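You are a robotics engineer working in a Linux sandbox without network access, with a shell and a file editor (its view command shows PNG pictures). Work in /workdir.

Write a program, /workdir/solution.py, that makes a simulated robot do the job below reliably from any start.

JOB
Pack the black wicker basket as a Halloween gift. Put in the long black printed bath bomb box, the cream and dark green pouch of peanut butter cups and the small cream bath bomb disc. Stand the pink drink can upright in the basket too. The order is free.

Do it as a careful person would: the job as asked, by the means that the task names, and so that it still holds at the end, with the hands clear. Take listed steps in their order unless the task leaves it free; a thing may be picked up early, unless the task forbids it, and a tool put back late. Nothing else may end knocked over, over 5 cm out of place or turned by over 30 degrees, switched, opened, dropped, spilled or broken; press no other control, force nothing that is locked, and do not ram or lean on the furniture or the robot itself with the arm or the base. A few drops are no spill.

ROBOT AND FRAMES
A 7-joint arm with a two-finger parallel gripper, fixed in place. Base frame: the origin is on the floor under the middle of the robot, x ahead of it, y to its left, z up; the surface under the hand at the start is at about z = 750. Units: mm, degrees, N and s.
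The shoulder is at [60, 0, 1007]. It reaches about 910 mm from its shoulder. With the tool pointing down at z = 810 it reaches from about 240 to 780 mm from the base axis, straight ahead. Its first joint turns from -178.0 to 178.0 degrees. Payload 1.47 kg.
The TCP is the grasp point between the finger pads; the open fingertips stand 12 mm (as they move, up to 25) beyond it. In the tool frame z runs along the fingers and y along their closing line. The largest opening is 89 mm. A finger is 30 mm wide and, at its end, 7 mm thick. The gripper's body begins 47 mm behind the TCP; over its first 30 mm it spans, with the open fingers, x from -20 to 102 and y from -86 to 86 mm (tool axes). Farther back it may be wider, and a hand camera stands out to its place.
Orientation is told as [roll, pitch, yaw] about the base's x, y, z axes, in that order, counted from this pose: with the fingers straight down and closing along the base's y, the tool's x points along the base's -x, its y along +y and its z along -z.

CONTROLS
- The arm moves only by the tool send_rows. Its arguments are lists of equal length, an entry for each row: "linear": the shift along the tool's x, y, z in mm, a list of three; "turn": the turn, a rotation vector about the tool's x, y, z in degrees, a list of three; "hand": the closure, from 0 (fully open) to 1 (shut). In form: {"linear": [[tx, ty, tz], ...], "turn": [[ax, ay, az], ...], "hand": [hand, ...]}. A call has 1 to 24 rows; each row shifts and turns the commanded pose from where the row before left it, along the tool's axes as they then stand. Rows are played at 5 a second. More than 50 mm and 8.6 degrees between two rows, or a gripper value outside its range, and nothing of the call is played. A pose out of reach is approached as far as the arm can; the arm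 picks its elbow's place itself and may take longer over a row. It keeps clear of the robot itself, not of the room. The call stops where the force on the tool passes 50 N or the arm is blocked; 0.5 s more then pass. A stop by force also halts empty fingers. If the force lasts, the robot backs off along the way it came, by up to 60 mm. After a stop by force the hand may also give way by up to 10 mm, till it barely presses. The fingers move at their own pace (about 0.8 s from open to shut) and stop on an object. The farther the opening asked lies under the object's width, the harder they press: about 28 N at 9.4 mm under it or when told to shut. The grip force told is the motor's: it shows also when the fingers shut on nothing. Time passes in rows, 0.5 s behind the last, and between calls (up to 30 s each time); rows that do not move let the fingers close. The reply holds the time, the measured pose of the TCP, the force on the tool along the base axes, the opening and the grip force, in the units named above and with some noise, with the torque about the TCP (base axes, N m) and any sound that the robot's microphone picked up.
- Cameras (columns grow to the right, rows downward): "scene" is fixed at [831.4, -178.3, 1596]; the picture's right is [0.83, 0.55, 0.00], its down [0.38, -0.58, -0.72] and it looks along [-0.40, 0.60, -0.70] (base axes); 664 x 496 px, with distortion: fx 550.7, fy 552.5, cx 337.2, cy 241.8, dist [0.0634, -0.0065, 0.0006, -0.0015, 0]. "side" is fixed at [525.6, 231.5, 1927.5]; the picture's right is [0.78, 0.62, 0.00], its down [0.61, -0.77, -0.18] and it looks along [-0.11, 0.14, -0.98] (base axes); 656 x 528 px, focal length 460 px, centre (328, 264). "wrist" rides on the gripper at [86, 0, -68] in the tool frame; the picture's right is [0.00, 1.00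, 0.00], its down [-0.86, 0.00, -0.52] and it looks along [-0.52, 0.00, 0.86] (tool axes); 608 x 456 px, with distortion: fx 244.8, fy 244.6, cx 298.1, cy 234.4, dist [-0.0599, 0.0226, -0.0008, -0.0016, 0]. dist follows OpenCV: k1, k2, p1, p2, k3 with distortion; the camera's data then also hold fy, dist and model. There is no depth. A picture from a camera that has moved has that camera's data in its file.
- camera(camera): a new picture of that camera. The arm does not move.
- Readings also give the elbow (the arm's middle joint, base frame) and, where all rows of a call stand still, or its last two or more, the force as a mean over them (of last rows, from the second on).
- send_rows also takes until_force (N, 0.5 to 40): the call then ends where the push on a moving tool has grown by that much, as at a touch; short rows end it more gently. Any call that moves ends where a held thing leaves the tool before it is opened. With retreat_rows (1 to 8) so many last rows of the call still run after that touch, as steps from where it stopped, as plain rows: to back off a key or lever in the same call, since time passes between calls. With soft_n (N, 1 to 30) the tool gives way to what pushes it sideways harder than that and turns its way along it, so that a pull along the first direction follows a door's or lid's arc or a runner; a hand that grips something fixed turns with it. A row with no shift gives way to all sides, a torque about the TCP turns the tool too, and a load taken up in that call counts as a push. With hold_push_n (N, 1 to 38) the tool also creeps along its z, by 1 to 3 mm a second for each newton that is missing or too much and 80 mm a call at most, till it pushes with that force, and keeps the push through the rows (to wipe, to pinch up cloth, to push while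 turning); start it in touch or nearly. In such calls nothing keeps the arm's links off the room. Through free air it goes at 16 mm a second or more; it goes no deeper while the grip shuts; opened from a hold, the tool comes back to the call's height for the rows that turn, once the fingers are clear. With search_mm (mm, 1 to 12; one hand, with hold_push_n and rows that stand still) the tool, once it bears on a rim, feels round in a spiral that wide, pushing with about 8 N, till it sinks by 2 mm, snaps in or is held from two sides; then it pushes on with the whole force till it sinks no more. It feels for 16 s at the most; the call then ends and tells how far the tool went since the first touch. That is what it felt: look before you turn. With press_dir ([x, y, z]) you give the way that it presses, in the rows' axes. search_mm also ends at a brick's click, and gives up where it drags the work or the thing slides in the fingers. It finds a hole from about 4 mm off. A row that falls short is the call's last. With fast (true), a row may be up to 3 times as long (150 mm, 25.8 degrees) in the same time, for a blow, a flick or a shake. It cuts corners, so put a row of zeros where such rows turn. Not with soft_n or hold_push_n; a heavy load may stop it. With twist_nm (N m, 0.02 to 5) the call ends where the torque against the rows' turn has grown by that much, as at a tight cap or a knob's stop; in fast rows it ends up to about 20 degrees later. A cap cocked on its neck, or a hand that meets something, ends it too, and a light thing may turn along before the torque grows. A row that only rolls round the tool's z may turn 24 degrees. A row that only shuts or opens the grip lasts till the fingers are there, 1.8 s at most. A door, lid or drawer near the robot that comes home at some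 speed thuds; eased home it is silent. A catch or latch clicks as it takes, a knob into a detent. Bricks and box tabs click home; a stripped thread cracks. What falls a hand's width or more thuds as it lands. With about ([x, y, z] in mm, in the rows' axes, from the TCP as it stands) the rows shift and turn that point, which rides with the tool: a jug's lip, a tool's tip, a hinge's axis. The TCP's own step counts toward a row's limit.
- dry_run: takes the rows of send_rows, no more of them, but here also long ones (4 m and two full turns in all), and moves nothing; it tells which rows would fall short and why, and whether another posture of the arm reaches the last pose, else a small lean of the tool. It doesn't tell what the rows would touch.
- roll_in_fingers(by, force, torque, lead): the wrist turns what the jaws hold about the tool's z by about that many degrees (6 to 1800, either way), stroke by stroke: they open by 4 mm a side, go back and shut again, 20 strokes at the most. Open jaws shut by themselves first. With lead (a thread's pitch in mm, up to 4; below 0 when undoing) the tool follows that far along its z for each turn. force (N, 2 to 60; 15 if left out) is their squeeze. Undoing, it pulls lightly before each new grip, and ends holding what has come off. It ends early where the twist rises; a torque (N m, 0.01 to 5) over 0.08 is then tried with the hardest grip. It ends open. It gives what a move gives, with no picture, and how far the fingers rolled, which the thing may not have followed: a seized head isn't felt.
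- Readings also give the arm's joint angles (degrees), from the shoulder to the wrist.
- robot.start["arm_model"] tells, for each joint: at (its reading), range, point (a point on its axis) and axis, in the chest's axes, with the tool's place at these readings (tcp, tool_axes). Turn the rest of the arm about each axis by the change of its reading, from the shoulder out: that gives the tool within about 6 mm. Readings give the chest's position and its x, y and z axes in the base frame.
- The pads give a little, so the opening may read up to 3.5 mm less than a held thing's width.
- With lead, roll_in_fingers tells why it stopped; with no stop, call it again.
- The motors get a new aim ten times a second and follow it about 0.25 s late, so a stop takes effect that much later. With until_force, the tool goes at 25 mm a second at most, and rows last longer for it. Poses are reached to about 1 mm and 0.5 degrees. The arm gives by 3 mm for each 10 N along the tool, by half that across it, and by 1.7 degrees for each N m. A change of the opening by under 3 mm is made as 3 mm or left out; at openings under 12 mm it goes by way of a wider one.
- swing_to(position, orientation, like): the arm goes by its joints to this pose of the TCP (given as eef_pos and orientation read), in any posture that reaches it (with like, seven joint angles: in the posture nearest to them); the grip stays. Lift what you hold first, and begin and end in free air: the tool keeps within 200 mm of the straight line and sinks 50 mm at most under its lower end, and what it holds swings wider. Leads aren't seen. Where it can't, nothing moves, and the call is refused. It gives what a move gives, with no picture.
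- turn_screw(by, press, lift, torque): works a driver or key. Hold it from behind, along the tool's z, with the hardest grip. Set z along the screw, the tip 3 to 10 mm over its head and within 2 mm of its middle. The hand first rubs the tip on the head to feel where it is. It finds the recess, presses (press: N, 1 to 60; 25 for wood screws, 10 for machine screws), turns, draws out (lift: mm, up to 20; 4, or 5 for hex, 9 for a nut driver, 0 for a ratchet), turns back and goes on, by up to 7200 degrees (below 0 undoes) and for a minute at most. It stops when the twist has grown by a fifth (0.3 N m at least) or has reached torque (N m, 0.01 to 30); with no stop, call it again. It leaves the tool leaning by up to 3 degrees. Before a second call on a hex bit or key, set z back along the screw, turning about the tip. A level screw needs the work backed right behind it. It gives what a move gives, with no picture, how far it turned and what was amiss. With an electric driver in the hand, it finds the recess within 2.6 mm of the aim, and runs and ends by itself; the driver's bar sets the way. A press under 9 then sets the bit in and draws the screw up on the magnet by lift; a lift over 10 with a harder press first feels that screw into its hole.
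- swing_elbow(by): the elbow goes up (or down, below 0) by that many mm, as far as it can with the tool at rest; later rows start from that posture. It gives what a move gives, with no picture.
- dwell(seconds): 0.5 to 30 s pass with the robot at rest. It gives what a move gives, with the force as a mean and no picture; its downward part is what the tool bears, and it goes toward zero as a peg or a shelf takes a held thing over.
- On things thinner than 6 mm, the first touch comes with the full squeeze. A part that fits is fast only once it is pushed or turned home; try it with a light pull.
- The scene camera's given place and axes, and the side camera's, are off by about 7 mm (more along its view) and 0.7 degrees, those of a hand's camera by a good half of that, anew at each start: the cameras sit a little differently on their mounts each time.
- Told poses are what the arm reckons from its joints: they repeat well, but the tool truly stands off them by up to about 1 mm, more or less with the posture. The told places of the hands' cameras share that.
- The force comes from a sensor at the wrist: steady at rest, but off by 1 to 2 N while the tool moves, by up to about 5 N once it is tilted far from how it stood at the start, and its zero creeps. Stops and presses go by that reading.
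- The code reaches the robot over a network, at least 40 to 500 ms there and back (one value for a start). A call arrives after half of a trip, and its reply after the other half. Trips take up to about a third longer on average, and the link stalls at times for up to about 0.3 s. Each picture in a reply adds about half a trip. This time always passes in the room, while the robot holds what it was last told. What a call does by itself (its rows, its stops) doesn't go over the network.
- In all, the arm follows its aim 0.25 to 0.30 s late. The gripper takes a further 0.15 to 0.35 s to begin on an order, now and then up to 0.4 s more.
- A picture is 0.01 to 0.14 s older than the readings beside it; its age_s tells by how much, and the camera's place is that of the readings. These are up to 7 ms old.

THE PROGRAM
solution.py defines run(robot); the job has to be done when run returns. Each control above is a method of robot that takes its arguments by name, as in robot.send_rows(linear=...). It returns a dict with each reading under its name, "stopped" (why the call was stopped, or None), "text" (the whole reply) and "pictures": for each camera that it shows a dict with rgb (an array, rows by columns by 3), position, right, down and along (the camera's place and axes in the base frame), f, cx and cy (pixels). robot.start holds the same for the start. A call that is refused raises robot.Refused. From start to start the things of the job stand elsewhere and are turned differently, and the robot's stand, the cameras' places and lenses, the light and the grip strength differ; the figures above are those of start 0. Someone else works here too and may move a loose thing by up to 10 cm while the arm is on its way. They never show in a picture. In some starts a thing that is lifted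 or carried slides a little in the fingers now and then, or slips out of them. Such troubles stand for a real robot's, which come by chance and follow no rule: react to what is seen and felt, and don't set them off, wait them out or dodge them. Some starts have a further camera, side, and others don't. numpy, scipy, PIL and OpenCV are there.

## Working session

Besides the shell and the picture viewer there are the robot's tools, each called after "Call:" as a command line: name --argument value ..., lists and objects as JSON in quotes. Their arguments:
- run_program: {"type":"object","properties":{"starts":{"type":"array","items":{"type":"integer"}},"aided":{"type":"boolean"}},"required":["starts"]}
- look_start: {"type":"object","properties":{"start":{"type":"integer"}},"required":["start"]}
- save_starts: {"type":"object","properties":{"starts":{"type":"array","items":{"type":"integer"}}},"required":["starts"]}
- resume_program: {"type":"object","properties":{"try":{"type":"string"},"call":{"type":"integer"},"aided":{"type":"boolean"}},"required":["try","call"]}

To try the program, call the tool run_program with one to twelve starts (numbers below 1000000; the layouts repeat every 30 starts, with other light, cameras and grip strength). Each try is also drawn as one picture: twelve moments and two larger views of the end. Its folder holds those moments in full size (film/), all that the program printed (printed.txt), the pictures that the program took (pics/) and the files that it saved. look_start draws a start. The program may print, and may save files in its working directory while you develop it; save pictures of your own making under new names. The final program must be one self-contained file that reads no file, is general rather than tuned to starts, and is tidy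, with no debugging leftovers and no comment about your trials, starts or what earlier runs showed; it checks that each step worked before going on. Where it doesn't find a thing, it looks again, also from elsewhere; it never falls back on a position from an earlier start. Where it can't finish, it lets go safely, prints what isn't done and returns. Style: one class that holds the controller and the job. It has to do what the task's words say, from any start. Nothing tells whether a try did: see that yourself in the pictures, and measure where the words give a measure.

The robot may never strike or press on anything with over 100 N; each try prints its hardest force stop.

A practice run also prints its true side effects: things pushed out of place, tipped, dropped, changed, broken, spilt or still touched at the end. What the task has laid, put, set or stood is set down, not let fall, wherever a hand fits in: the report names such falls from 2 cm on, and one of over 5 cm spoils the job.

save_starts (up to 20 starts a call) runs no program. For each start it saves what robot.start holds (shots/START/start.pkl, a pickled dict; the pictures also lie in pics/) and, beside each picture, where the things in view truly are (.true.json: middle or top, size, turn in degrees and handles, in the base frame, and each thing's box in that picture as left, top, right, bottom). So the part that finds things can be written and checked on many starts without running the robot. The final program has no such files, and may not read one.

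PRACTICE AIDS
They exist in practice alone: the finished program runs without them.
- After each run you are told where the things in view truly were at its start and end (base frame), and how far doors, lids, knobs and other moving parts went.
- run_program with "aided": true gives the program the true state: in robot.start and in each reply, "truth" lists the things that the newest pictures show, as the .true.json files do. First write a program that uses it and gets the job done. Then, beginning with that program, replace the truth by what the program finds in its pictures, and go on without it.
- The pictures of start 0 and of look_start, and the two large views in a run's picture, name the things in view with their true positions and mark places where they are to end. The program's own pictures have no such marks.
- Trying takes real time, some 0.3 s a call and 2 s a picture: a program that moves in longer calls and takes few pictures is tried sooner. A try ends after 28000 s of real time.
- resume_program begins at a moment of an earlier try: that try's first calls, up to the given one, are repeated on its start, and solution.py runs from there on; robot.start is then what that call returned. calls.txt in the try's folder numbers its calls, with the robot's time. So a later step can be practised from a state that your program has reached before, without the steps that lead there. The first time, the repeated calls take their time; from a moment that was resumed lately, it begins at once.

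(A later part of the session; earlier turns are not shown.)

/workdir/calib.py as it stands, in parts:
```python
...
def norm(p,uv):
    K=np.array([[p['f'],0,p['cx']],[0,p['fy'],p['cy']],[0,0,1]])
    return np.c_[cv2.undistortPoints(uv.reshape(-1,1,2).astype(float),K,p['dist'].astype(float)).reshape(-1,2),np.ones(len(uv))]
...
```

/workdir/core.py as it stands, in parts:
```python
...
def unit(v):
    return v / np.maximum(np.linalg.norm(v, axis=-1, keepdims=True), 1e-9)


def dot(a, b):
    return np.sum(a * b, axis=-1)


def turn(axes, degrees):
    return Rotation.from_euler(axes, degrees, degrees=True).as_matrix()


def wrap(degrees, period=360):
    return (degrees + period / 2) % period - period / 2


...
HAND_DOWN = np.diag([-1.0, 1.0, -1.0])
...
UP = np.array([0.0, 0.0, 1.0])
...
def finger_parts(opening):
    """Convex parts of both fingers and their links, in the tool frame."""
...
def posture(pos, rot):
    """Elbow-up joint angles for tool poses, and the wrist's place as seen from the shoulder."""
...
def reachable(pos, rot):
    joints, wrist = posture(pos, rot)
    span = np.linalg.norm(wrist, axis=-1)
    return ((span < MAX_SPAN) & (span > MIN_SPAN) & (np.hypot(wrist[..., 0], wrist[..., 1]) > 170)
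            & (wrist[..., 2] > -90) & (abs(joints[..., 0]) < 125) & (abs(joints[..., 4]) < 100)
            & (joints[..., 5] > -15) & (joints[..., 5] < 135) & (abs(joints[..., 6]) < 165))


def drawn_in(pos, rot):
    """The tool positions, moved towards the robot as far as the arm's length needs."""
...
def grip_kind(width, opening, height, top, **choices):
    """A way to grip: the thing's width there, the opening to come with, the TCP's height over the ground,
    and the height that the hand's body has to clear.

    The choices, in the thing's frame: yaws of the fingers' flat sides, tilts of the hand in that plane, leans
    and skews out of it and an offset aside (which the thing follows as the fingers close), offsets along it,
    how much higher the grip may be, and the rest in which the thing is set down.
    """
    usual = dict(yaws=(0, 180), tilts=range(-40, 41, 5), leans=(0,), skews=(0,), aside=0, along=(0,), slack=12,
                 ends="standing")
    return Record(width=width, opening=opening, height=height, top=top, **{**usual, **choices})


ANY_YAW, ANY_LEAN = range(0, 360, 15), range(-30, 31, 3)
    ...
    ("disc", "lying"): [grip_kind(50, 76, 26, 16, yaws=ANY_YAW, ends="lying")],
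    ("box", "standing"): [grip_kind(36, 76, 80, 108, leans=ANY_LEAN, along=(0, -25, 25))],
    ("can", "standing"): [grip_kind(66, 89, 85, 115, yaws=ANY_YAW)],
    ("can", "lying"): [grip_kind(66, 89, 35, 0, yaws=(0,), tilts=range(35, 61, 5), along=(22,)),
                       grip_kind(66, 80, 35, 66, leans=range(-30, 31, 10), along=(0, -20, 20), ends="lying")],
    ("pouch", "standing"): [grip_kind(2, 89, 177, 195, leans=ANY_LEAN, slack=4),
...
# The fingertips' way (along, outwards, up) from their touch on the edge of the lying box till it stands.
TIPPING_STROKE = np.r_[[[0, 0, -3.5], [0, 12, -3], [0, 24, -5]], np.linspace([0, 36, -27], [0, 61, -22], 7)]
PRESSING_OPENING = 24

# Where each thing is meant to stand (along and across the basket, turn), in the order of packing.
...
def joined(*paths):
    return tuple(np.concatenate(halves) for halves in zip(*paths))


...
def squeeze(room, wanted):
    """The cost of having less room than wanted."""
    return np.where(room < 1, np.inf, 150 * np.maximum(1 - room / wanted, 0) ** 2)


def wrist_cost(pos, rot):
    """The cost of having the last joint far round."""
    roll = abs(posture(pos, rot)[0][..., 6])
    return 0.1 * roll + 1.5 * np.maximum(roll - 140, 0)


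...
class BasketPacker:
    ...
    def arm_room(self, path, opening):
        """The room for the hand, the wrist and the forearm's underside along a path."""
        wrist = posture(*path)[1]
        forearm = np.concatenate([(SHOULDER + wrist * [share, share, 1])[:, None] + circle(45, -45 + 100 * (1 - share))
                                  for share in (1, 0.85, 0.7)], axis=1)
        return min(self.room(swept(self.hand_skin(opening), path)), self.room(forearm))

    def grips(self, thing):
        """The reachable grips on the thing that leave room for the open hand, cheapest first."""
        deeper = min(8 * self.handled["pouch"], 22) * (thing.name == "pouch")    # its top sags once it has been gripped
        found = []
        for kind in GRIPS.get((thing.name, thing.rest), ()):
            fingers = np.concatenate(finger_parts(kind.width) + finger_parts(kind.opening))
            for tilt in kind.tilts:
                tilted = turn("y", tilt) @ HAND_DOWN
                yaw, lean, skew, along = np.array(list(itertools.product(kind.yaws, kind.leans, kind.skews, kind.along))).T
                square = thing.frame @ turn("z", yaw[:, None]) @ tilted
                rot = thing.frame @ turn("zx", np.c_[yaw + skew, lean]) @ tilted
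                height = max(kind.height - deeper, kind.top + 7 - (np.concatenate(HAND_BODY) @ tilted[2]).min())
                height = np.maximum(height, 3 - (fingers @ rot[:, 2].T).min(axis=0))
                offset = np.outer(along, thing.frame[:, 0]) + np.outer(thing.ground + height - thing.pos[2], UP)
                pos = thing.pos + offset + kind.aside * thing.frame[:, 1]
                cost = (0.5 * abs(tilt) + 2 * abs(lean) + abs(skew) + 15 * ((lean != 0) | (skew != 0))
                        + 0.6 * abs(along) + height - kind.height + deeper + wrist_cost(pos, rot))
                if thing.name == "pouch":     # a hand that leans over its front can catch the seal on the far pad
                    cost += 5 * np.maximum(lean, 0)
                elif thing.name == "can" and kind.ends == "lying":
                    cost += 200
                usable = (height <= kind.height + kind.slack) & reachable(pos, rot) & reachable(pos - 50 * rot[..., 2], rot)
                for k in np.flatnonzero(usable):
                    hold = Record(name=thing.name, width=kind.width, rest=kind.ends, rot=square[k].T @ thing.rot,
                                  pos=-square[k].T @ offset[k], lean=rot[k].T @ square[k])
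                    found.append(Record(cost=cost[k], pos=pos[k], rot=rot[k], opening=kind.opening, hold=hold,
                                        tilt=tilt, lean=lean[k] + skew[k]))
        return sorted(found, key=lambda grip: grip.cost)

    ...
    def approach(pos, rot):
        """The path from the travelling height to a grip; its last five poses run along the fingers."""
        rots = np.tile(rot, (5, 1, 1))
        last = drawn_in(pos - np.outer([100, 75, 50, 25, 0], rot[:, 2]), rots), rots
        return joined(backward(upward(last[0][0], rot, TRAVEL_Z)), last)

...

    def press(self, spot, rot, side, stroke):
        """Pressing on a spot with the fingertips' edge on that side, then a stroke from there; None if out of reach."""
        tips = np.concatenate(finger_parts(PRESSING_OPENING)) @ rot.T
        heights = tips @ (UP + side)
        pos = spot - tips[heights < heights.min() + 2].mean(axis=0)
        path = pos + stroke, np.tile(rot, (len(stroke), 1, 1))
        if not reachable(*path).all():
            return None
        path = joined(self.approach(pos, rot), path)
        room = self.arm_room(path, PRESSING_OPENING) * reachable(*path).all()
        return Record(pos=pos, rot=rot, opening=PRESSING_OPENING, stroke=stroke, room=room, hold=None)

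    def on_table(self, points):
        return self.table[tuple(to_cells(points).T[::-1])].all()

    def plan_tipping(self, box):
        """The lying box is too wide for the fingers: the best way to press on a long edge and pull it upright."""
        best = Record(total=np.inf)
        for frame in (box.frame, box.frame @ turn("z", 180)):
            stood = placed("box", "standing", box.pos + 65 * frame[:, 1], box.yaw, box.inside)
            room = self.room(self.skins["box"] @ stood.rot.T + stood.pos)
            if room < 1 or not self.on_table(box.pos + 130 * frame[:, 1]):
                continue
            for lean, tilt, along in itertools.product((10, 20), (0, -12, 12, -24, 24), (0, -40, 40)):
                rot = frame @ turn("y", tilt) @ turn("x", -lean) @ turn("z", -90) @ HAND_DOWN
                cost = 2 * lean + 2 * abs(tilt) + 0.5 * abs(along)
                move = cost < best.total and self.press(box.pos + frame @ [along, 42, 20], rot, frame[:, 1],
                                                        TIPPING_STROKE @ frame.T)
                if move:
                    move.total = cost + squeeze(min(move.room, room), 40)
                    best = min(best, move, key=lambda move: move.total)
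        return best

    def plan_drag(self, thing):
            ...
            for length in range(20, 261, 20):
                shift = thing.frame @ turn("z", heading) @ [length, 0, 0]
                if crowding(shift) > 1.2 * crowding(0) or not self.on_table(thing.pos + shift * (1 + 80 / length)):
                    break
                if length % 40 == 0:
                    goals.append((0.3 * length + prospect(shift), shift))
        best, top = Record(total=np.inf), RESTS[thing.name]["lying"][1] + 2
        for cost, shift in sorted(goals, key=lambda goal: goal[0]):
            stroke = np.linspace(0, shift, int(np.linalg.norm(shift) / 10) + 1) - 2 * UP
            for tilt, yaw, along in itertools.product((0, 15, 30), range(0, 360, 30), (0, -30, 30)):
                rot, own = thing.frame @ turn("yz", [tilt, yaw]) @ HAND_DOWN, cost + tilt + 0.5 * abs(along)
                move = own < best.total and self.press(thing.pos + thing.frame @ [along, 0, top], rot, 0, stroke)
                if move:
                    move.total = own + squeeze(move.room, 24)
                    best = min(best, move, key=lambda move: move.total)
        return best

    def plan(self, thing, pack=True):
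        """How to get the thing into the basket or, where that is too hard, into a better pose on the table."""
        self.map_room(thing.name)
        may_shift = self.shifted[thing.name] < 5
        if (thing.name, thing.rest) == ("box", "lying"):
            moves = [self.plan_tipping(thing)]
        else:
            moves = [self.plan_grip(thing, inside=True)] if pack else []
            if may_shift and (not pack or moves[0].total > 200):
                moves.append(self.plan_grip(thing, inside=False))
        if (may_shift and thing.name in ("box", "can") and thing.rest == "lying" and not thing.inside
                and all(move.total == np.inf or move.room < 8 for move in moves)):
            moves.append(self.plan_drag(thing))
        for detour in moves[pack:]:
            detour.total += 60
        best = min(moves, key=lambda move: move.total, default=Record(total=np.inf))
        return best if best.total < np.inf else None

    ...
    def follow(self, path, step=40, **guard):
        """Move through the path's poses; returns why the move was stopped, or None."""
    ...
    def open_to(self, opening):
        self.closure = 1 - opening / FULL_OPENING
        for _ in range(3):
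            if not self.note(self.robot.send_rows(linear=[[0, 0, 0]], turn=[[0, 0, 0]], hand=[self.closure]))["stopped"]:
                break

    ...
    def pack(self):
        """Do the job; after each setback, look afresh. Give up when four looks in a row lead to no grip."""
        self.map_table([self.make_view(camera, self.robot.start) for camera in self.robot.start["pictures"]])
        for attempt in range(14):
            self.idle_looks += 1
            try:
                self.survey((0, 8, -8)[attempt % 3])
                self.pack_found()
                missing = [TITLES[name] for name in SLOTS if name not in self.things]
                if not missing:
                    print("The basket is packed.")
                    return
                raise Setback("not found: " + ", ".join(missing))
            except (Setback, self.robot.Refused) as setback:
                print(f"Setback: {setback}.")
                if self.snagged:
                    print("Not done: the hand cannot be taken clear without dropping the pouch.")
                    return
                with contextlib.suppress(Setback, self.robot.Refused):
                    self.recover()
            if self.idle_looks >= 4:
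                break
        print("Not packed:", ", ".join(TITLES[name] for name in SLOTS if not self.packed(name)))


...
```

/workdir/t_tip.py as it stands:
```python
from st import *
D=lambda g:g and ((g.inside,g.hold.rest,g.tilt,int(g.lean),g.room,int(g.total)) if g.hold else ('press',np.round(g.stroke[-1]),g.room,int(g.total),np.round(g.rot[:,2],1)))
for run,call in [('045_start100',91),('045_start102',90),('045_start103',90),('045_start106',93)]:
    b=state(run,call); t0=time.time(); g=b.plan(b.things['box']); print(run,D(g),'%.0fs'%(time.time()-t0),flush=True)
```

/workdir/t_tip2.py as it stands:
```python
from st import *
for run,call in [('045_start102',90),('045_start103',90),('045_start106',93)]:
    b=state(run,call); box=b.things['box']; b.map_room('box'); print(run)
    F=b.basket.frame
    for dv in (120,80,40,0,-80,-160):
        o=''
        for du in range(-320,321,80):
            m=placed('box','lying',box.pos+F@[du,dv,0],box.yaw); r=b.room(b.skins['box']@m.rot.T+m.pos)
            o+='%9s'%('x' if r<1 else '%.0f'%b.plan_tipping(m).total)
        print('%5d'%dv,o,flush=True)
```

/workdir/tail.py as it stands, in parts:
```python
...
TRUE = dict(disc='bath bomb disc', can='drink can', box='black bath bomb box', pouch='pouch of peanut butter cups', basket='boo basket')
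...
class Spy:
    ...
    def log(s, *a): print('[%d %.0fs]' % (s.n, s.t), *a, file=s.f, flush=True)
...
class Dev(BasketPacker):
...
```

```bash
cd /workdir; cat > e3.py <<'EOF'

def run(robot):
    global PRESSING_OPENING
    spy = Spy(robot); d = Dev(spy); T = spy.th; N = spy.busy = TRUE['box']; opn = lambda o: BasketPacker.open_to(d, o)
    d.arm_room = lambda *a: 50
    def go(pos, rot, **k): return d.follow((drawn_in(np.array([pos]), rot[None]), [rot]), **k)
    def frame():
        t = T[N]; F = turn('z', t['yaw']); c = np.array(t['centre'], float)
        return c * [1, 1, 0] + 768 * UP, F @ turn('z', 180) if F[1, 1] > 0 else F          # y towards -y of the base
    down = turn('y', -15) @ turn('z', 180) @ HAND_DOWN
    SHORT = np.r_[[[0, 0, -3.5], [0, 12, -3], [0, 24, -5]], np.linspace([0, 36, -27], [0, 46, -24], 4)]
    for spin, lean, tilt, opening in VARIANTS:
      try:
        PRESSING_OPENING = opening; go(d.pos * [1, 1, 0] + 905 * UP, d.rot); opn(0); c, F = frame()
        if T[N]['centre'][2] > 790:
            p = c + F @ [0, 50, 97]; go(p + 40 * UP, down); go(p, down); go(p + F @ [0, -70, 0], down, step=8); spy.dwell(seconds=1); c, F = frame()
        e = np.array([670, 160, 768]) - c
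        if np.linalg.norm(e) > 35:
            m = d.press(c + 20 * UP, down, 0, np.zeros((1, 3))); go(m.pos + 25 * UP, down); go(m.pos + 5 * UP, down); go(m.pos - 8 * UP, down, step=1, until_force=5)
            d.follow((d.pos + np.linspace(0, e, int(np.linalg.norm(e) / 10) + 1) - 2 * UP, [down] * 40)); go(d.pos + 40 * UP, down); c1, F = frame(); spy.log('RES drag', e, c1 - c, T[N]['yaw']); c = c1
        opn(opening)
        rots = [F @ turn('y', a * tilt) @ turn('x', -lean) @ turn('z', -90 + b * spin) @ HAND_DOWN for a in (1, -1) for b in (1, -1)]
        ms = [m for r in rots for m in [d.press(c + F @ [0, 42, 20], r, F[:, 1], SHORT @ F.T)] if m and m.rot[2, 0] > -0.6]
        if not ms: spy.log('RES unreachable', spin, lean, tilt); continue
        m = min(ms, key=lambda m: abs(posture(m.pos, m.rot)[0][6]) - 100 * m.rot[2, 0]); go(d.pos * [1, 1, 0] + 880 * UP, d.rot)
        go(m.pos + 50 * UP, m.rot); go(m.pos + 8 * UP, m.rot); go(m.pos - 8 * UP, m.rot, step=1, until_force=5); dz = d.pos[2] - m.pos[2]
        stop = d.follow((d.pos + m.stroke, [m.rot] * len(m.stroke))); go(d.pos - 50 * m.rot[:, 2], m.rot, step=10); spy.dwell(seconds=1)
        spy.log('RES', spin, lean, tilt, opening, 'dz %.1f' % dz, 'STOOD' if T[N]['centre'][2] > 800 else 'no', F.T @ (T[N]['centre'] - c), 'turn', wrap(T[N]['yaw'] - np.degrees(np.arctan2(F[1, 0], F[0, 0])), 180).round(), stop and stop[:40])
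      except Exception as e: spy.log('RES', spin, lean, tilt, repr(e)[:80])
EOF
(cat core.py tail.py e3.py; echo "VARIANTS = [(0,10,12,24),(90,20,12,0),(90,30,12,0),(45,20,12,0),(0,0,20,24),(0,30,12,24),(0,15,35,0),(90,25,30,0),(45,25,24,0),(0,20,12,0),(90,15,12,0),(135,30,12,0)]") > solution.py; grep -n "" runs/016_start10/calls.txt | sed -n '1,3p;14,22p' | cut -c1-150; sed -n 1,3p runs/017_start10/log.txt | cut -c1-200; head -3 runs/017_start10/calls.txt | cut -c1-200
```

```text
1:1 4.7 s swing_to
2:2 6.1 s send_rows
3:3 8.4 s send_rows
14:14 23.3 s send_rows
15:15 26.5 s send_rows
16:16 27.4 s send_rows
17:17 27.5 s camera
18:18 30.3 s send_rows
19:19 32.5 s send_rows
20:20 33.5 s send_rows
21:21 35.2 s send_rows
22:22 36.6 s send_rows
[4 35s] RES at 45 box [693.0, 116.0, 768.0] -175.0 90 tcp [696.   85.  800.6] open 88.8 f [0.6, 0.0, 0.5]
[5 37s] RES 1 box [692.0, 122.0, 768.0] -175.0 90 tcp [694.7  91.6 808.3] open 88.8 f [0.1, 0.0, 0.2]
[6 38s] RES 2 box [692.0, 130.0, 768.0] -175.0 90 tcp [694.9  99.5 814.5] open 88.8 f [0.1, -0.2, 0.3]
1 4.7 s swing_to
2 6.1 s send_rows
3 8.4 s send_rows
```

Call:
resume_program --try "016_start10" --call 17 --aided true

```text
start 10: the program ran to its end; ended at 285 s after 157 calls; force stops 0; side effects: none; picture: runs/046_start10/film.png
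truly, at the start (base frame, mm): black bath bomb box middle [648.0, 70.0, 804.0], turned -114.0 degrees; boo basket middle [415.0, -120.0, 846.0], turned 90.0 degrees; pouch of peanut butter cups middle [620.0, -568.0, 847.0], turned 77.0 degrees; drink can middle [679.0, 326.0, 807.0], turned 122.0 degrees; basket top [415.0, -120.0, 756.0], turned 90.0 degrees; bath bomb disc middle [340.0, 401.0, 773.0], turned -111.0 degrees
truly, at the end (base frame, mm): black bath bomb box middle [677.0, 183.0, 768.0], turned 165.0 degrees; boo basket middle [405.0, -122.0, 846.0], turned 92.0 degrees; pouch of peanut butter cups middle [620.0, -568.0, 847.0], turned 77.0 degrees; drink can middle [679.0, 326.0, 807.0], turned 122.0 degrees; basket top [405.0, -122.0, 756.0], turned 92.0 degrees; bath bomb disc middle [340.0, 401.0, 773.0], turned -111.0 degrees; bath bomb box flap middle [555.0, 216.0, 768.0], turned to 0.0 degrees (shut 0.0, open 150.0); pouch of crispy chocolates middle [550.0, 365.0, 845.0], turned 78.0 degrees; wooden gift tag middle [760.0, -325.0, 752.0], turned 98.0 degrees; wooden gift tag middle [680.0, -350.0, 752.0], turned 40.0 degrees; halloween tumbler middle [715.0, 465.0, 836.0], turned 100.0 degrees; tumbler lid middle [715.0, 465.0, 920.0], turned 100.0 degrees
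truly, parts that move: bath bomb box flap turns from 0 (shut) to 150 (open) degrees: 0 at the start, 0 to 0 on the way, 0 at the end
```

```bash
cd /workdir; d=$(ls -d runs/* | tail -1); echo $d; grep -E "RES|Error" $d/log.txt | cut -c1-150
```

```text
runs/046_start10
[7 39s] RES drag [-23.  46.   0.] [-13.  32.   0.] -171.0
[15 54s] RES 0 10 12 24 dz 0.6 STOOD [-0.1 56.7 36. ] turn -3.0 None
[29 77s] RES 90 20 12 0 dz 1.8 STOOD [-0.7 60.4 36. ] turn -4.0 None
[43 99s] RES 90 30 12 0 dz 3.7 STOOD [-1.8 63.1 36. ] turn 4.0 None
[57 121s] RES 45 20 12 0 dz 1.9 STOOD [ 1.  57.2 36. ] turn -2.0 None
[68 140s] RES drag [-12. -41.   0.] [ -5. -26.   0.] -180.0
[76 157s] RES 0 0 20 24 dz -2.8 no [-3. -6.  0.] turn -8.0 None
[86 173s] RES 0 30 12 24 dz 5.6 no [64.6 -0.   0. ] turn 0.0 None
[93 185s] RES drag [ 54. -30.   0.] [ 38. -19.   0.] 171.0
[94 186s] RES unreachable 0 15 35
[104 202s] RES 90 25 30 0 dz 2.1 STOOD [-2.3 59.4 36. ] turn 0.0 None
[118 224s] RES 45 25 24 0 dz 0.8 STOOD [-2.  57.4 36. ] turn -2.0 None
[129 241s] RES drag [  5. -40.   0.] [  5. -28.   0.] 166.0
[137 255s] RES 0 20 12 0 dz 2.8 no [-0.5  1.9  0. ] turn 0.0 None
[147 272s] RES 90 15 12 0 dz 1.1 no [ -2.9 -13.1   0. ] turn -2.0 None
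[157 285s] RES 135 30 12 0 dz 6.1 no [-0.7 -1.2  0. ] turn 1.0 None
```

```bash
cd /workdir; python - <<'EOF'
s=open('e3.py').read()
s=s.replace("for spin, lean, tilt, opening in VARIANTS:","for k, (spin, lean, tilt, opening, S) in enumerate(VARIANTS):")
s=s.replace("F @ [0, 42, 20]","F @ [0, 54 - S, 20]").replace("opening, 'dz","opening, S, 'dz")
s=s.replace("e = np.array([670, 160, 768]) - c\n        if np.linalg.norm(e) > 35:","e = np.array([[640, 185, 768], [720, 150, 768]][k % 2]) - c; step, deep = DRAGS[k % len(DRAGS)]\n        if np.linalg.norm(e) > 35:")
s=s.replace("np.linalg.norm(e) / 10) + 1) - 2 * UP","np.linalg.norm(e) / step) + 2) - deep * UP")
s=s.replace("spy.log('RES drag', e, c1 - c, T[N]['yaw'])","spy.log('RES drag', step, deep, '%.0f of %.0f' % (dot(c1 - c, unit(e)), np.linalg.norm(e)), 'turn', wrap(T[N]['yaw'] - y0, 180), 'f', f)")
s=s.replace("m = d.press(c + 20 * UP","y0 = T[N]['yaw']; m = d.press(c + 20 * UP").replace("[down] * 40)); ","[down] * 40)); f = d.reply['force']; ")
open('e3.py','w').write(s)
EOF
(cat core.py tail.py e3.py; echo "DRAGS = [(10,2),(30,2),(30,4),(10,4),(20,0),(4,2),(20,7)]; VARIANTS = [(sp,le,12,0,S) for sp,le in [(90,25),(60,25),(90,20)] for S in (7,11,15,19)] + [(90,35,12,0,12),(30,20,12,0,12),(110,30,12,0,12),(90,25,12,0,12)]") > solution.py
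```

```text
(no output)
```

Call:
resume_program --try "016_start10" --call 17 --aided true

```text
start 10: the program ran to its end; ended at 412 s after 246 calls; force stops 0; side effects: none; picture: runs/047_start10/film.png
truly, at the start (base frame, mm): black bath bomb box middle [648.0, 70.0, 804.0], turned -114.0 degrees; boo basket middle [415.0, -120.0, 846.0], turned 90.0 degrees; pouch of peanut butter cups middle [620.0, -568.0, 847.0], turned 77.0 degrees; drink can middle [679.0, 326.0, 807.0], turned 122.0 degrees; basket top [415.0, -120.0, 756.0], turned 90.0 degrees; bath bomb disc middle [340.0, 401.0, 773.0], turned -111.0 degrees
truly, at the end (base frame, mm): black bath bomb box middle [697.0, 170.0, 768.0], turned 173.0 degrees; boo basket middle [415.0, -120.0, 846.0], turned 90.0 degrees; pouch of peanut butter cups middle [620.0, -568.0, 847.0], turned 77.0 degrees; drink can middle [679.0, 326.0, 807.0], turned 122.0 degrees; basket top [415.0, -120.0, 756.0], turned 90.0 degrees; bath bomb disc middle [340.0, 401.0, 773.0], turned -111.0 degrees; bath bomb box flap middle [571.0, 185.0, 768.0], turned to 0.0 degrees (shut 0.0, open 150.0); pouch of crispy chocolates middle [550.0, 365.0, 845.0], turned 78.0 degrees; wooden gift tag middle [760.0, -325.0, 752.0], turned 98.0 degrees; wooden gift tag middle [680.0, -350.0, 752.0], turned 40.0 degrees; halloween tumbler middle [715.0, 465.0, 836.0], turned 100.0 degrees; candy corn plush toy middle [1000.0, 400.0, 824.0]; tumbler lid middle [715.0, 465.0, 920.0], turned 100.0 degrees; navy box lid middle [872.0, 431.0, 777.0], turned 102.0 degrees
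truly, parts that move: bath bomb box flap turns from 0 (shut) to 150 (open) degrees: 0 at the start, 0 to 0 on the way, 0 at the end
```

```bash
cd /workdir; d=$(ls -d runs/* | tail -1); echo $d; grep -E "RES|Error" $d/log.txt | cut -d' ' -f4- | cut -c1-150
```

```text
runs/047_start10
drag 10 2 68 of 89 turn 9.0 f [1.2, -1.4, 4.4]
90 25 12 0 7 dz -0.6 no [-0.2 -5.1  0. ] turn 0.0 None
drag 30 2 -8 of 69 turn 0.0 f [-1.6, 0.1, 4.1]
90 25 12 0 11 dz 2.5 STOOD [ 0.2 58.7 37. ] turn 3.0 None
90 25 12 0 15 dz 3.0 STOOD [-0.8 55.7 36. ] turn -5.0 None
drag 10 4 82 of 92 turn -4.0 f [-1.2, 1.2, 7.4]
90 25 12 0 19 dz 2.6 no [ -3.2 -22.8   0. ] turn -2.0 None
drag 20 0 2 of 72 turn 0.0 f [-0.2, -0.1, 0.1]
60 25 12 0 7 dz 2.4 no [-0.5  5.1  0. ] turn 0.0 None
60 25 12 0 11 dz 3.6 STOOD [-1.4 63.5 36. ] turn 3.0 None
60 25 12 Setback('the arm fell short of a pose')
drag 10 2 57 of 76 turn -2.0 f [-2.4, 0.7, 5.7]
60 25 12 0 19 dz 4.0 STOOD [ 0.4 53.5 36. ] turn -4.0 None
drag 30 2 33 of 66 turn 1.0 f [1.2, 0.1, 3.5]
90 20 12 0 7 dz 0.3 STOOD [-0.2 66.3 36. ] turn 1.0 None
drag 30 4 48 of 65 turn -2.0 f [-2.5, 0.6, 5.8]
90 20 12 0 11 dz 1.2 STOOD [-1.7 62.3 36. ] turn -1.0 None
drag 10 4 50 of 71 turn 1.0 f [1.3, -0.7, 4.9]
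90 20 12 0 15 dz 2.1 STOOD [ 0.1 58.1 36. ] turn -3.0 None
drag 20 0 11 of 74 turn 0.0 f [-0.1, 0.0, -0.2]
90 20 12 0 19 dz 1.7 no [-14.2 -12.8   0. ] turn -7.0 None
drag 4 2 30 of 52 turn -1.0 f [1.6, 0.7, 4.7]
90 35 12 0 12 dz 1.9 STOOD [-0.7 55.3 36. ] turn -2.0 None
30 20 12 Setback('the arm fell short of a pose')
drag 10 2 48 of 78 turn 0.0 f [1.0, -1.1, 4.1]
110 30 12 0 12 dz 6.0 no [0.4 8.2 0. ] turn 0.0 None
drag 30 2 33 of 56 turn 0.0 f [-2.5, -0.6, 4.8]
90 25 12 0 12 dz 2.7 no [ 3.9 -9.4  0. ] turn 4.0 None
```

```bash
cd /workdir; python - <<'EOF'
s=open('core.py').read()
def rep(a,b,n=1):
    global s
    assert s.count(a)==n,(a,s.count(a)); s=s.replace(a,b)
rep('''np.linspace([0, 36, -27], [0, 61, -22], 7)]
PRESSING_OPENING = 24
''','''np.linspace([0, 36, -27], [0, 46, -24], 4)]
# The hand's poses for that: its spin from having the camera outwards, its lean outwards, and its opening.
TIPPING_HANDS = [(0, 10, 24), (0, 20, 24), (45, 22, 0), (90, 22, 0), (90, 31, 0)]
''')
a=s.index('    def press(self'); b=s.index('    def on_table')
s=s[:a]+'''    def press(self, spot, rot, opening, side, stroke):
        """Pressing on a spot with the fingertips' edge on that side, then a stroke from there; None if out of reach."""
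        tips = np.concatenate(finger_parts(opening)) @ rot.T
        heights = tips @ (UP + side)
        pos = spot - tips[heights < heights.min() + 2].mean(axis=0)
        stroke = np.r_[stroke, stroke[-1] - np.outer([10, 20, 30, 40], rot[:, 2])]
        path = pos + stroke, np.tile(rot, (len(stroke), 1, 1))
        if not reachable(*path).all():
            return None
        path = joined(self.approach(pos, rot), path)
        room = self.arm_room(path, opening) * reachable(*path).all()
        return Record(pos=pos, rot=rot, opening=opening, stroke=stroke, room=room, hold=None)

'''+s[b:]
a=s.index('            for lean, tilt, along in itertools.product((10, 20)'); b=s.index('                if move:\n                    move.total = cost + squeeze(min')
s=s[:a]+'''            for (spin, lean, opening), tilt, way, along in itertools.product(TIPPING_HANDS, (0, 12, 24), (1, -1), (0, -40, 40)):
                rot = frame @ turn("zxy", [way * spin - 90, -lean, way * tilt]) @ HAND_DOWN
                cost = lean + tilt + 0.2 * spin + 0.5 * abs(along)
                move = cost < best.total and self.press(box.pos + frame @ [along, 42, 20], rot, opening, frame[:, 1],
                                                        TIPPING_STROKE @ frame.T)
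'''+s[b:]
rep('''            stroke = np.linspace(0, shift, int(np.linalg.norm(shift) / 10) + 1) - 2 * UP
''','''            stroke = np.linspace(0, 1.15 * shift, int(np.linalg.norm(shift) / 8)) - 5 * UP    # the fingers slide a little
''')
rep('''[along, 0, top], rot, 0, stroke)''','''[along, 0, top], rot, 24, 0, stroke)''')
rep('''    how much higher the grip may be, and the rest in which the thing is set down.
''','''    how much higher the grip may be, the rest in which the thing is set down, and what this way costs extra.
''')
rep('''                 ends="standing")
''','''                 ends="standing", extra=0)
''')
rep('''along=(0, -20, 20), ends="lying")]''','''along=(0, -20, 20), ends="lying", extra=200)]''')
rep('''leans=ANY_LEAN, along=(0, -25, 25))],''','''leans=ANY_LEAN, along=(0, -25, 25)),
                          grip_kind(36, 54, 80, 108, along=(0, -25, 25), slack=16, extra=40)],''')
rep('''                elif thing.name == "can" and kind.ends == "lying":
                    cost += 200
''','')
rep("deeper + wrist_cost(pos, rot))","deeper + kind.extra + wrist_cost(pos, rot))")
rep("for attempt in range(14):","for attempt in range(20):")
rep("self.shifted[thing.name] < 5","self.shifted[thing.name] < 7")
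open('core.py','w').write(s)
EOF
python t_tip2.py > /tmp/a.txt & python t_tip.py; wait; cat /tmp/a.txt
```

```text
045_start100 ('press', array([80., 45., 35.]), np.float64(74.0), 112, array([ 0.,  0., -1.])) 18s
045_start102 ('press', array([-45., 111.,  30.]), np.float64(12.0), 268, array([ 0. ,  0.5, -0.9])) 36s
045_start103 ('press', array([67., 26., 30.]), np.float64(18.0), 192, array([ 0.4,  0.3, -0.9])) 15s
045_start106 ('press', array([ 35., 116.,  30.]), np.float64(12.0), 211, array([ 0.4,  0.3, -0.9])) 13s
045_start102
  120         x        x        x       90       86       78       90        x        x
   80         x        x       42       69      174      174      199      inf        x
   40         x        x       81      162      inf      inf      inf      inf        x
    0         x        x      inf      inf      inf      inf      inf      inf        x
  -80         x        x        x      inf        x        x        x        x        x
 -160         x        x        x        x        x        x        x        x        x
045_start103
  120       inf        x       83       31       43      inf        x        x        x
   80       inf        x        x       54       69        x        x        x        x
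   40         x        x        x      inf      inf        x        x        x        x
    0         x        x        x      inf      inf        x        x        x        x
  -80         x        x        x        x        x        x        x        x        x
 -160         x        x        x        x        x        x        x        x        x
045_start106
  120       inf      inf      104       40        x        x        x        x      inf
   80         x        x      160      160        x        x        x        x      inf
   40         x        x      inf      inf        x        x        x        x        x
    0         x        x      inf      inf      inf        x        x        x        x
  -80         x        x        x        x        x        x        x        x        x
 -160         x        x        x        x        x        x        x        x        x
```

```bash
cd /workdir; (cat core.py tail.py drop.py; echo "SEED, SPAN, WHICH, COUNT = 1, (0.3, 0.7), ['box', 'can'], 2") > solution.py; python -c "import solution"
```

```text
(no output)
```

Call:
run_program --starts '[112,113,114,115,116,117,118,119]' --aided true

```text
start 112: the program ran to its end; ended at 859 s after 383 calls; force stops 0; side effects: none; picture: runs/048_start112/film.png
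truly, at the start (base frame, mm): black bath bomb box middle [832.0, -59.0, 804.0], turned 135.0 degrees; boo basket middle [415.0, -120.0, 846.0], turned 90.0 degrees; pouch of peanut butter cups middle [512.0, -436.0, 847.0], turned 87.0 degrees; drink can middle [743.0, 125.0, 807.0], turned -53.0 degrees; basket top [415.0, -120.0, 756.0], turned 90.0 degrees; bath bomb disc middle [352.0, 228.0, 773.0], turned 119.0 degrees
truly, at the end (base frame, mm): black bath bomb box middle [395.0, -128.0, 810.0], turned -99.0 degrees; boo basket middle [415.0, -121.0, 846.0], turned 90.0 degrees; pouch of peanut butter cups middle [451.0, -189.0, 851.0]; drink can middle [472.0, -62.0, 813.0], turned -93.0 degrees; basket top [415.0, -121.0, 756.0], turned 90.0 degrees; bath bomb disc middle [352.0, -45.0, 764.0], turned 176.0 degrees; bath bomb box flap middle [375.0, -253.0, 809.0], turned to 0.0 degrees (shut 0.0, open 150.0)
truly, parts that move: bath bomb box flap turns from 0 (shut) to 150 (open) degrees: 0 at the start, 0 to 0 on the way, 0 at the end; ink pad lid turns from 0 (shut) to 180 (open) degrees: 180 at the start, 180 to 180 on the way, 180 at the end

start 113: the program ran to its end; ended at 435 s after 213 calls; force stops 0; side effects: bath box was dropped, not set down; black bath bomb box was let fall 12 cm into its place; picture: runs/048_start113/film.png
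truly, at the start (base frame, mm): black bath bomb box middle [609.0, 571.0, 804.0], turned 37.0 degrees; boo basket middle [449.0, 279.0, 846.0], turned 135.0 degrees; pouch of peanut butter cups middle [810.0, 62.0, 847.0], turned -10.0 degrees; drink can middle [281.0, 544.0, 807.0], turned 129.0 degrees; basket top [449.0, 279.0, 756.0], turned 135.0 degrees; bath bomb disc middle [96.0, 649.0, 773.0], turned -28.0 degrees
truly, at the end (base frame, mm): black bath bomb box middle [575.0, 492.0, 873.0], turned 64.0 degrees; boo basket middle [449.0, 279.0, 846.0], turned 135.0 degrees; pouch of peanut butter cups middle [529.0, 279.0, 851.0]; drink can middle [408.0, 350.0, 813.0], turned 130.0 degrees; basket top [449.0, 279.0, 756.0], turned 135.0 degrees; bath bomb disc middle [345.0, 296.0, 779.0], turned 45.0 degrees
truly, parts that move: ink pad lid turns from 0 (shut) to 180 (open) degrees: 180 at the start, 180 to 180 on the way, 180 at the end; kitchen scale tare button slides from 0 (shut) to 2 (open) mm: -0 at the start, -0 to -0 on the way, -0 at the end; bath bomb box flap turns from 0 (shut) to 150 (open) degrees: 0 at the start, 0 to 0 on the way, 0 at the end; pumpkin lamp button slides from 0 (shut) to 2 (open) mm: -0 at the start, -0 to -0 on the way, -0 at the end

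start 114: the program ran to its end; ended at 851 s after 410 calls; force stops 0; side effects: none; picture: runs/048_start114/film.png
truly, at the start (base frame, mm): black bath bomb box middle [646.0, 460.0, 804.0], turned 178.0 degrees; boo basket middle [414.0, 244.0, 846.0], turned 135.0 degrees; pouch of peanut butter cups middle [760.0, 51.0, 847.0], turned -74.0 degrees; drink can middle [95.0, 544.0, 807.0], turned -67.0 degrees; basket top [414.0, 244.0, 756.0], turned 135.0 degrees; bath bomb disc middle [276.0, 585.0, 773.0], turned -17.0 degrees
truly, at the end (base frame, mm): black bath bomb box middle [415.0, 217.0, 810.0], turned -56.0 degrees; boo basket middle [422.0, 237.0, 846.0], turned 132.0 degrees; pouch of peanut butter cups middle [522.0, 208.0, 851.0]; drink can middle [422.0, 324.0, 813.0], turned 135.0 degrees; basket top [422.0, 237.0, 756.0], turned 132.0 degrees; bath bomb disc middle [318.0, 259.0, 779.0], turned 43.0 degrees; bath bomb box flap middle [486.0, 112.0, 809.0], turned to 0.0 degrees (shut 0.0, open 150.0)
truly, parts that move: bath bomb box flap turns from 0 (shut) to 150 (open) degrees: 0 at the start, 0 to 0 on the way, 0 at the end; ink pad lid turns from 0 (shut) to 180 (open) degrees: 180 at the start, 180 to 180 on the way, 180 at the end

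start 115: the program ran to its end; ended at 752 s after 352 calls; force stops 0; side effects: none; picture: runs/048_start115/film.png
truly, at the start (base frame, mm): black bath bomb box middle [660.0, 538.0, 804.0], turned 30.0 degrees; boo basket middle [414.0, 315.0, 846.0], turned 135.0 degrees; pouch of peanut butter cups middle [707.0, 178.0, 847.0], turned 83.0 degrees; drink can middle [421.0, 742.0, 807.0], turned 102.0 degrees; basket top [414.0, 315.0, 756.0], turned 135.0 degrees; bath bomb disc middle [216.0, 512.0, 773.0], turned -39.0 degrees
truly, at the end (base frame, mm): black bath bomb box middle [382.0, 288.0, 810.0], turned 124.0 degrees; boo basket middle [398.0, 298.0, 846.0], turned 133.0 degrees; pouch of peanut butter cups middle [476.0, 269.0, 851.0]; drink can middle [395.0, 387.0, 813.0], turned -157.0 degrees; basket top [398.0, 298.0, 756.0], turned 133.0 degrees; bath bomb disc middle [294.0, 315.0, 779.0], turned -138.0 degrees; bath bomb box flap middle [312.0, 393.0, 809.0], turned to 0.0 degrees (shut 0.0, open 150.0)
truly, parts that move: ink pad lid turns from 0 (shut) to 180 (open) degrees: 180 at the start, 180 to 180 on the way, 180 at the end; bath bomb box flap turns from 0 (shut) to 150 (open) degrees: 0 at the start, 0 to 0 on the way, 0 at the end; pumpkin lamp button slides from 0 (shut) to 2 (open) mm: -0 at the start, -0 to -0 on the way, -0 at the end

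start 116: the program ran to its end; ended at 426 s after 211 calls; force stops 0; side effects: none; picture: runs/048_start116/film.png
truly, at the start (base frame, mm): black bath bomb box middle [603.0, 513.0, 804.0], turned -84.0 degrees; boo basket middle [414.0, 244.0, 846.0], turned 135.0 degrees; pouch of peanut butter cups middle [750.0, 77.0, 847.0], turned -19.0 degrees; drink can middle [231.0, 480.0, 807.0], turned -148.0 degrees; basket top [414.0, 244.0, 756.0], turned 135.0 degrees; bath bomb disc middle [149.0, 558.0, 773.0], turned 153.0 degrees
truly, at the end (base frame, mm): black bath bomb box middle [402.0, 232.0, 810.0], turned -54.0 degrees; boo basket middle [414.0, 244.0, 846.0], turned 135.0 degrees; pouch of peanut butter cups middle [502.0, 237.0, 851.0]; drink can middle [409.0, 334.0, 813.0], turned -121.0 degrees; basket top [414.0, 244.0, 756.0], turned 135.0 degrees; bath bomb disc middle [301.0, 274.0, 779.0], turned -15.0 degrees; bath bomb box flap middle [477.0, 130.0, 809.0], turned to 0.0 degrees (shut 0.0, open 150.0)
truly, parts that move: bath bomb box flap turns from 0 (shut) to 150 (open) degrees: 0 at the start, 0 to 0 on the way, 0 at the end; ink pad lid turns from 0 (shut) to 180 (open) degrees: 180 at the start, 180 to 180 on the way, 180 at the end

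start 117: the program ran to its end; ended at 1773 s after 742 calls; force stops 0; side effects: soda tipped; soda was dropped, not set down; bath box was dropped, not set down; black bath bomb box was let fall 19 cm into its place; drink can was let fall 19 cm into its place; picture: runs/048_start117/film.png
truly, at the start (base frame, mm): black bath bomb box middle [696.0, 176.0, 804.0], turned -114.0 degrees; boo basket middle [415.0, 80.0, 846.0], turned 90.0 degrees; pouch of peanut butter cups middle [571.0, -294.0, 847.0], turned 21.0 degrees; drink can middle [461.0, 367.0, 807.0], turned -90.0 degrees; basket top [415.0, 80.0, 756.0], turned 90.0 degrees; bath bomb disc middle [593.0, 356.0, 773.0], turned -44.0 degrees
truly, at the end (base frame, mm): black bath bomb box middle [391.0, 90.0, 812.0], turned -60.0 degrees; boo basket middle [415.0, 81.0, 846.0], turned 90.0 degrees; pouch of peanut butter cups middle [584.0, -296.0, 845.0]; drink can middle [459.0, 191.0, 789.0], turned -94.0 degrees; basket top [415.0, 81.0, 756.0], turned 90.0 degrees; bath bomb disc middle [318.0, 135.0, 779.0], turned -104.0 degrees; wooden gift tag middle [680.0, -150.0, 752.0], turned 40.0 degrees; ink pad middle [384.0, -360.0, 757.0], turned 90.0 degrees; wooden gift tag middle [445.0, -465.0, 752.0], turned 84.0 degrees; bath bomb box flap middle [455.0, -19.0, 811.0], turned to 0.0 degrees (shut 0.0, open 150.0)
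truly, parts that move: bath bomb box flap turns from 0 (shut) to 150 (open) degrees: 0 at the start, 0 to 0 on the way, 0 at the end; pumpkin lamp button slides from 0 (shut) to 2 (open) mm: -0 at the start, -0 to -0 on the way, -0 at the end; ink pad lid turns from 0 (shut) to 180 (open) degrees: 180 at the start, 180 to 180 on the way, 180 at the end

start 118: the program ran to its end; ended at 636 s after 304 calls; force stops 0; side effects: none; picture: runs/048_start118/film.png
truly, at the start (base frame, mm): black bath bomb box middle [585.0, 540.0, 804.0], turned -14.0 degrees; boo basket middle [414.0, 315.0, 846.0], turned 135.0 degrees; pouch of peanut butter cups middle [830.0, 231.0, 847.0], turned -169.0 degrees; drink can middle [230.0, 583.0, 807.0], turned 16.0 degrees; basket top [414.0, 315.0, 756.0], turned 135.0 degrees; bath bomb disc middle [133.0, 614.0, 773.0], turned 64.0 degrees
truly, at the end (base frame, mm): black bath bomb box middle [398.0, 310.0, 810.0], turned -54.0 degrees; boo basket middle [414.0, 315.0, 846.0], turned 135.0 degrees; pouch of peanut butter cups middle [509.0, 306.0, 851.0]; drink can middle [411.0, 402.0, 813.0], turned -159.0 degrees; basket top [414.0, 315.0, 756.0], turned 135.0 degrees; bath bomb disc middle [318.0, 325.0, 764.0], turned 30.0 degrees; bath bomb box flap middle [473.0, 208.0, 809.0], turned to -0.0 degrees (shut 0.0, open 150.0)
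truly, parts that move: bath bomb box flap turns from 0 (shut) to 150 (open) degrees: 0 at the start, 0 to 0 on the way, -0 at the end; ink pad lid turns from 0 (shut) to 180 (open) degrees: 180 at the start, 180 to 180 on the way, 180 at the end

start 119: the program ran to its end; ended at 536 s after 258 calls; force stops 0; side effects: none; picture: runs/048_start119/film.png
truly, at the start (base frame, mm): black bath bomb box middle [801.0, 169.0, 804.0], turned -42.0 degrees; boo basket middle [415.0, 80.0, 846.0], turned 90.0 degrees; pouch of peanut butter cups middle [528.0, -421.0, 847.0], turned 98.0 degrees; drink can middle [304.0, 322.0, 807.0], turned -3.0 degrees; basket top [415.0, 80.0, 756.0], turned 90.0 degrees; bath bomb disc middle [517.0, 405.0, 773.0], turned 39.0 degrees
truly, at the end (base frame, mm): black bath bomb box middle [400.0, 89.0, 810.0], turned 81.0 degrees; boo basket middle [416.0, 79.0, 846.0], turned 90.0 degrees; pouch of peanut butter cups middle [472.0, 12.0, 851.0]; drink can middle [471.0, 151.0, 813.0], turned 0.0 degrees; basket top [416.0, 79.0, 756.0], turned 90.0 degrees; bath bomb disc middle [366.0, 161.0, 779.0], turned 90.0 degrees; bath bomb box flap middle [420.0, 214.0, 809.0], turned to 0.0 degrees (shut 0.0, open 150.0)
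truly, parts that move: bath bomb box flap turns from 0 (shut) to 150 (open) degrees: 0 at the start, 0 to 0 on the way, 0 at the end; pumpkin lamp button slides from 0 (shut) to 2 (open) mm: -0 at the start, -0 to -0 on the way, -0 at the end; ink pad lid turns from 0 (shut) to 180 (open) degrees: 180 at the start, 180 to 180 on the way, 180 at the end
```

```bash
cd /workdir; ls; wc -l core.py; cat mk.sh key2.sh; ls runs | tail -12
```

```text
cache
calib.pkl
calib.py
colstat.py
core.py
core_v0.py
core_v1.py
core_v2.py
core_v3.py
core_v4.py
core_v5.py
drop.py
e1.py
e2.py
e3.py
exp_base.py
exp_box.py
exp_lie.py
exp_pouch.py
f.sh
fitshape.py
geo.py
hullshape.py
key.sh
key2.sh
lib.py
mk.sh
mont.py
off.py
pic.py
pics
runs
sets.py
shots
solution.py
st.py
start0
summ.py
t_10.py
t_can.py
t_can2.py
t_close.py
t_col.py
t_exp.py
t_find.py
t_lie.py
t_ov.py
t_perc.py
t_plan.py
t_plan2.py
t_pouch.py
t_raise.py
t_raise2.py
t_rec.py
t_tip.py
t_tip2.py
t_top.py
tail.py
v
1321 core.py
cat core.py tail.py > solution.py
for d in "$@"; do echo "== $d"; grep -E "MOVED|PRINT|NOTFOUND|DROP|left the|Error|Trace|PLAN|find .* l " $d/log.txt | grep -v "on purpose" | grep -vE "PLAN.* standing in s .*cost [0-9]+ [0-9]{1,2} " | sed -E 's/ j \[.*//; s/PLAN uv \[[^]]*\] /PLAN /; s/; the commanded.*//; s/PRINT (Setback: )?//; s/ bare.*ERR/ ERR/; s/ next.*//; s/^\[([0-9]+) [0-9]+s\]/\1/; s/\.0\b//g; s/ +/ /g; s/ tcp .*//' | cut -c1-120 | awk '{k=$2 $3 $4 $5 $6} c[k]++<2'; done
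045_start110
045_start111
046_start10
047_start10
048_start112
048_start113
048_start114
048_start115
048_start116
048_start117
048_start118
048_start119
```

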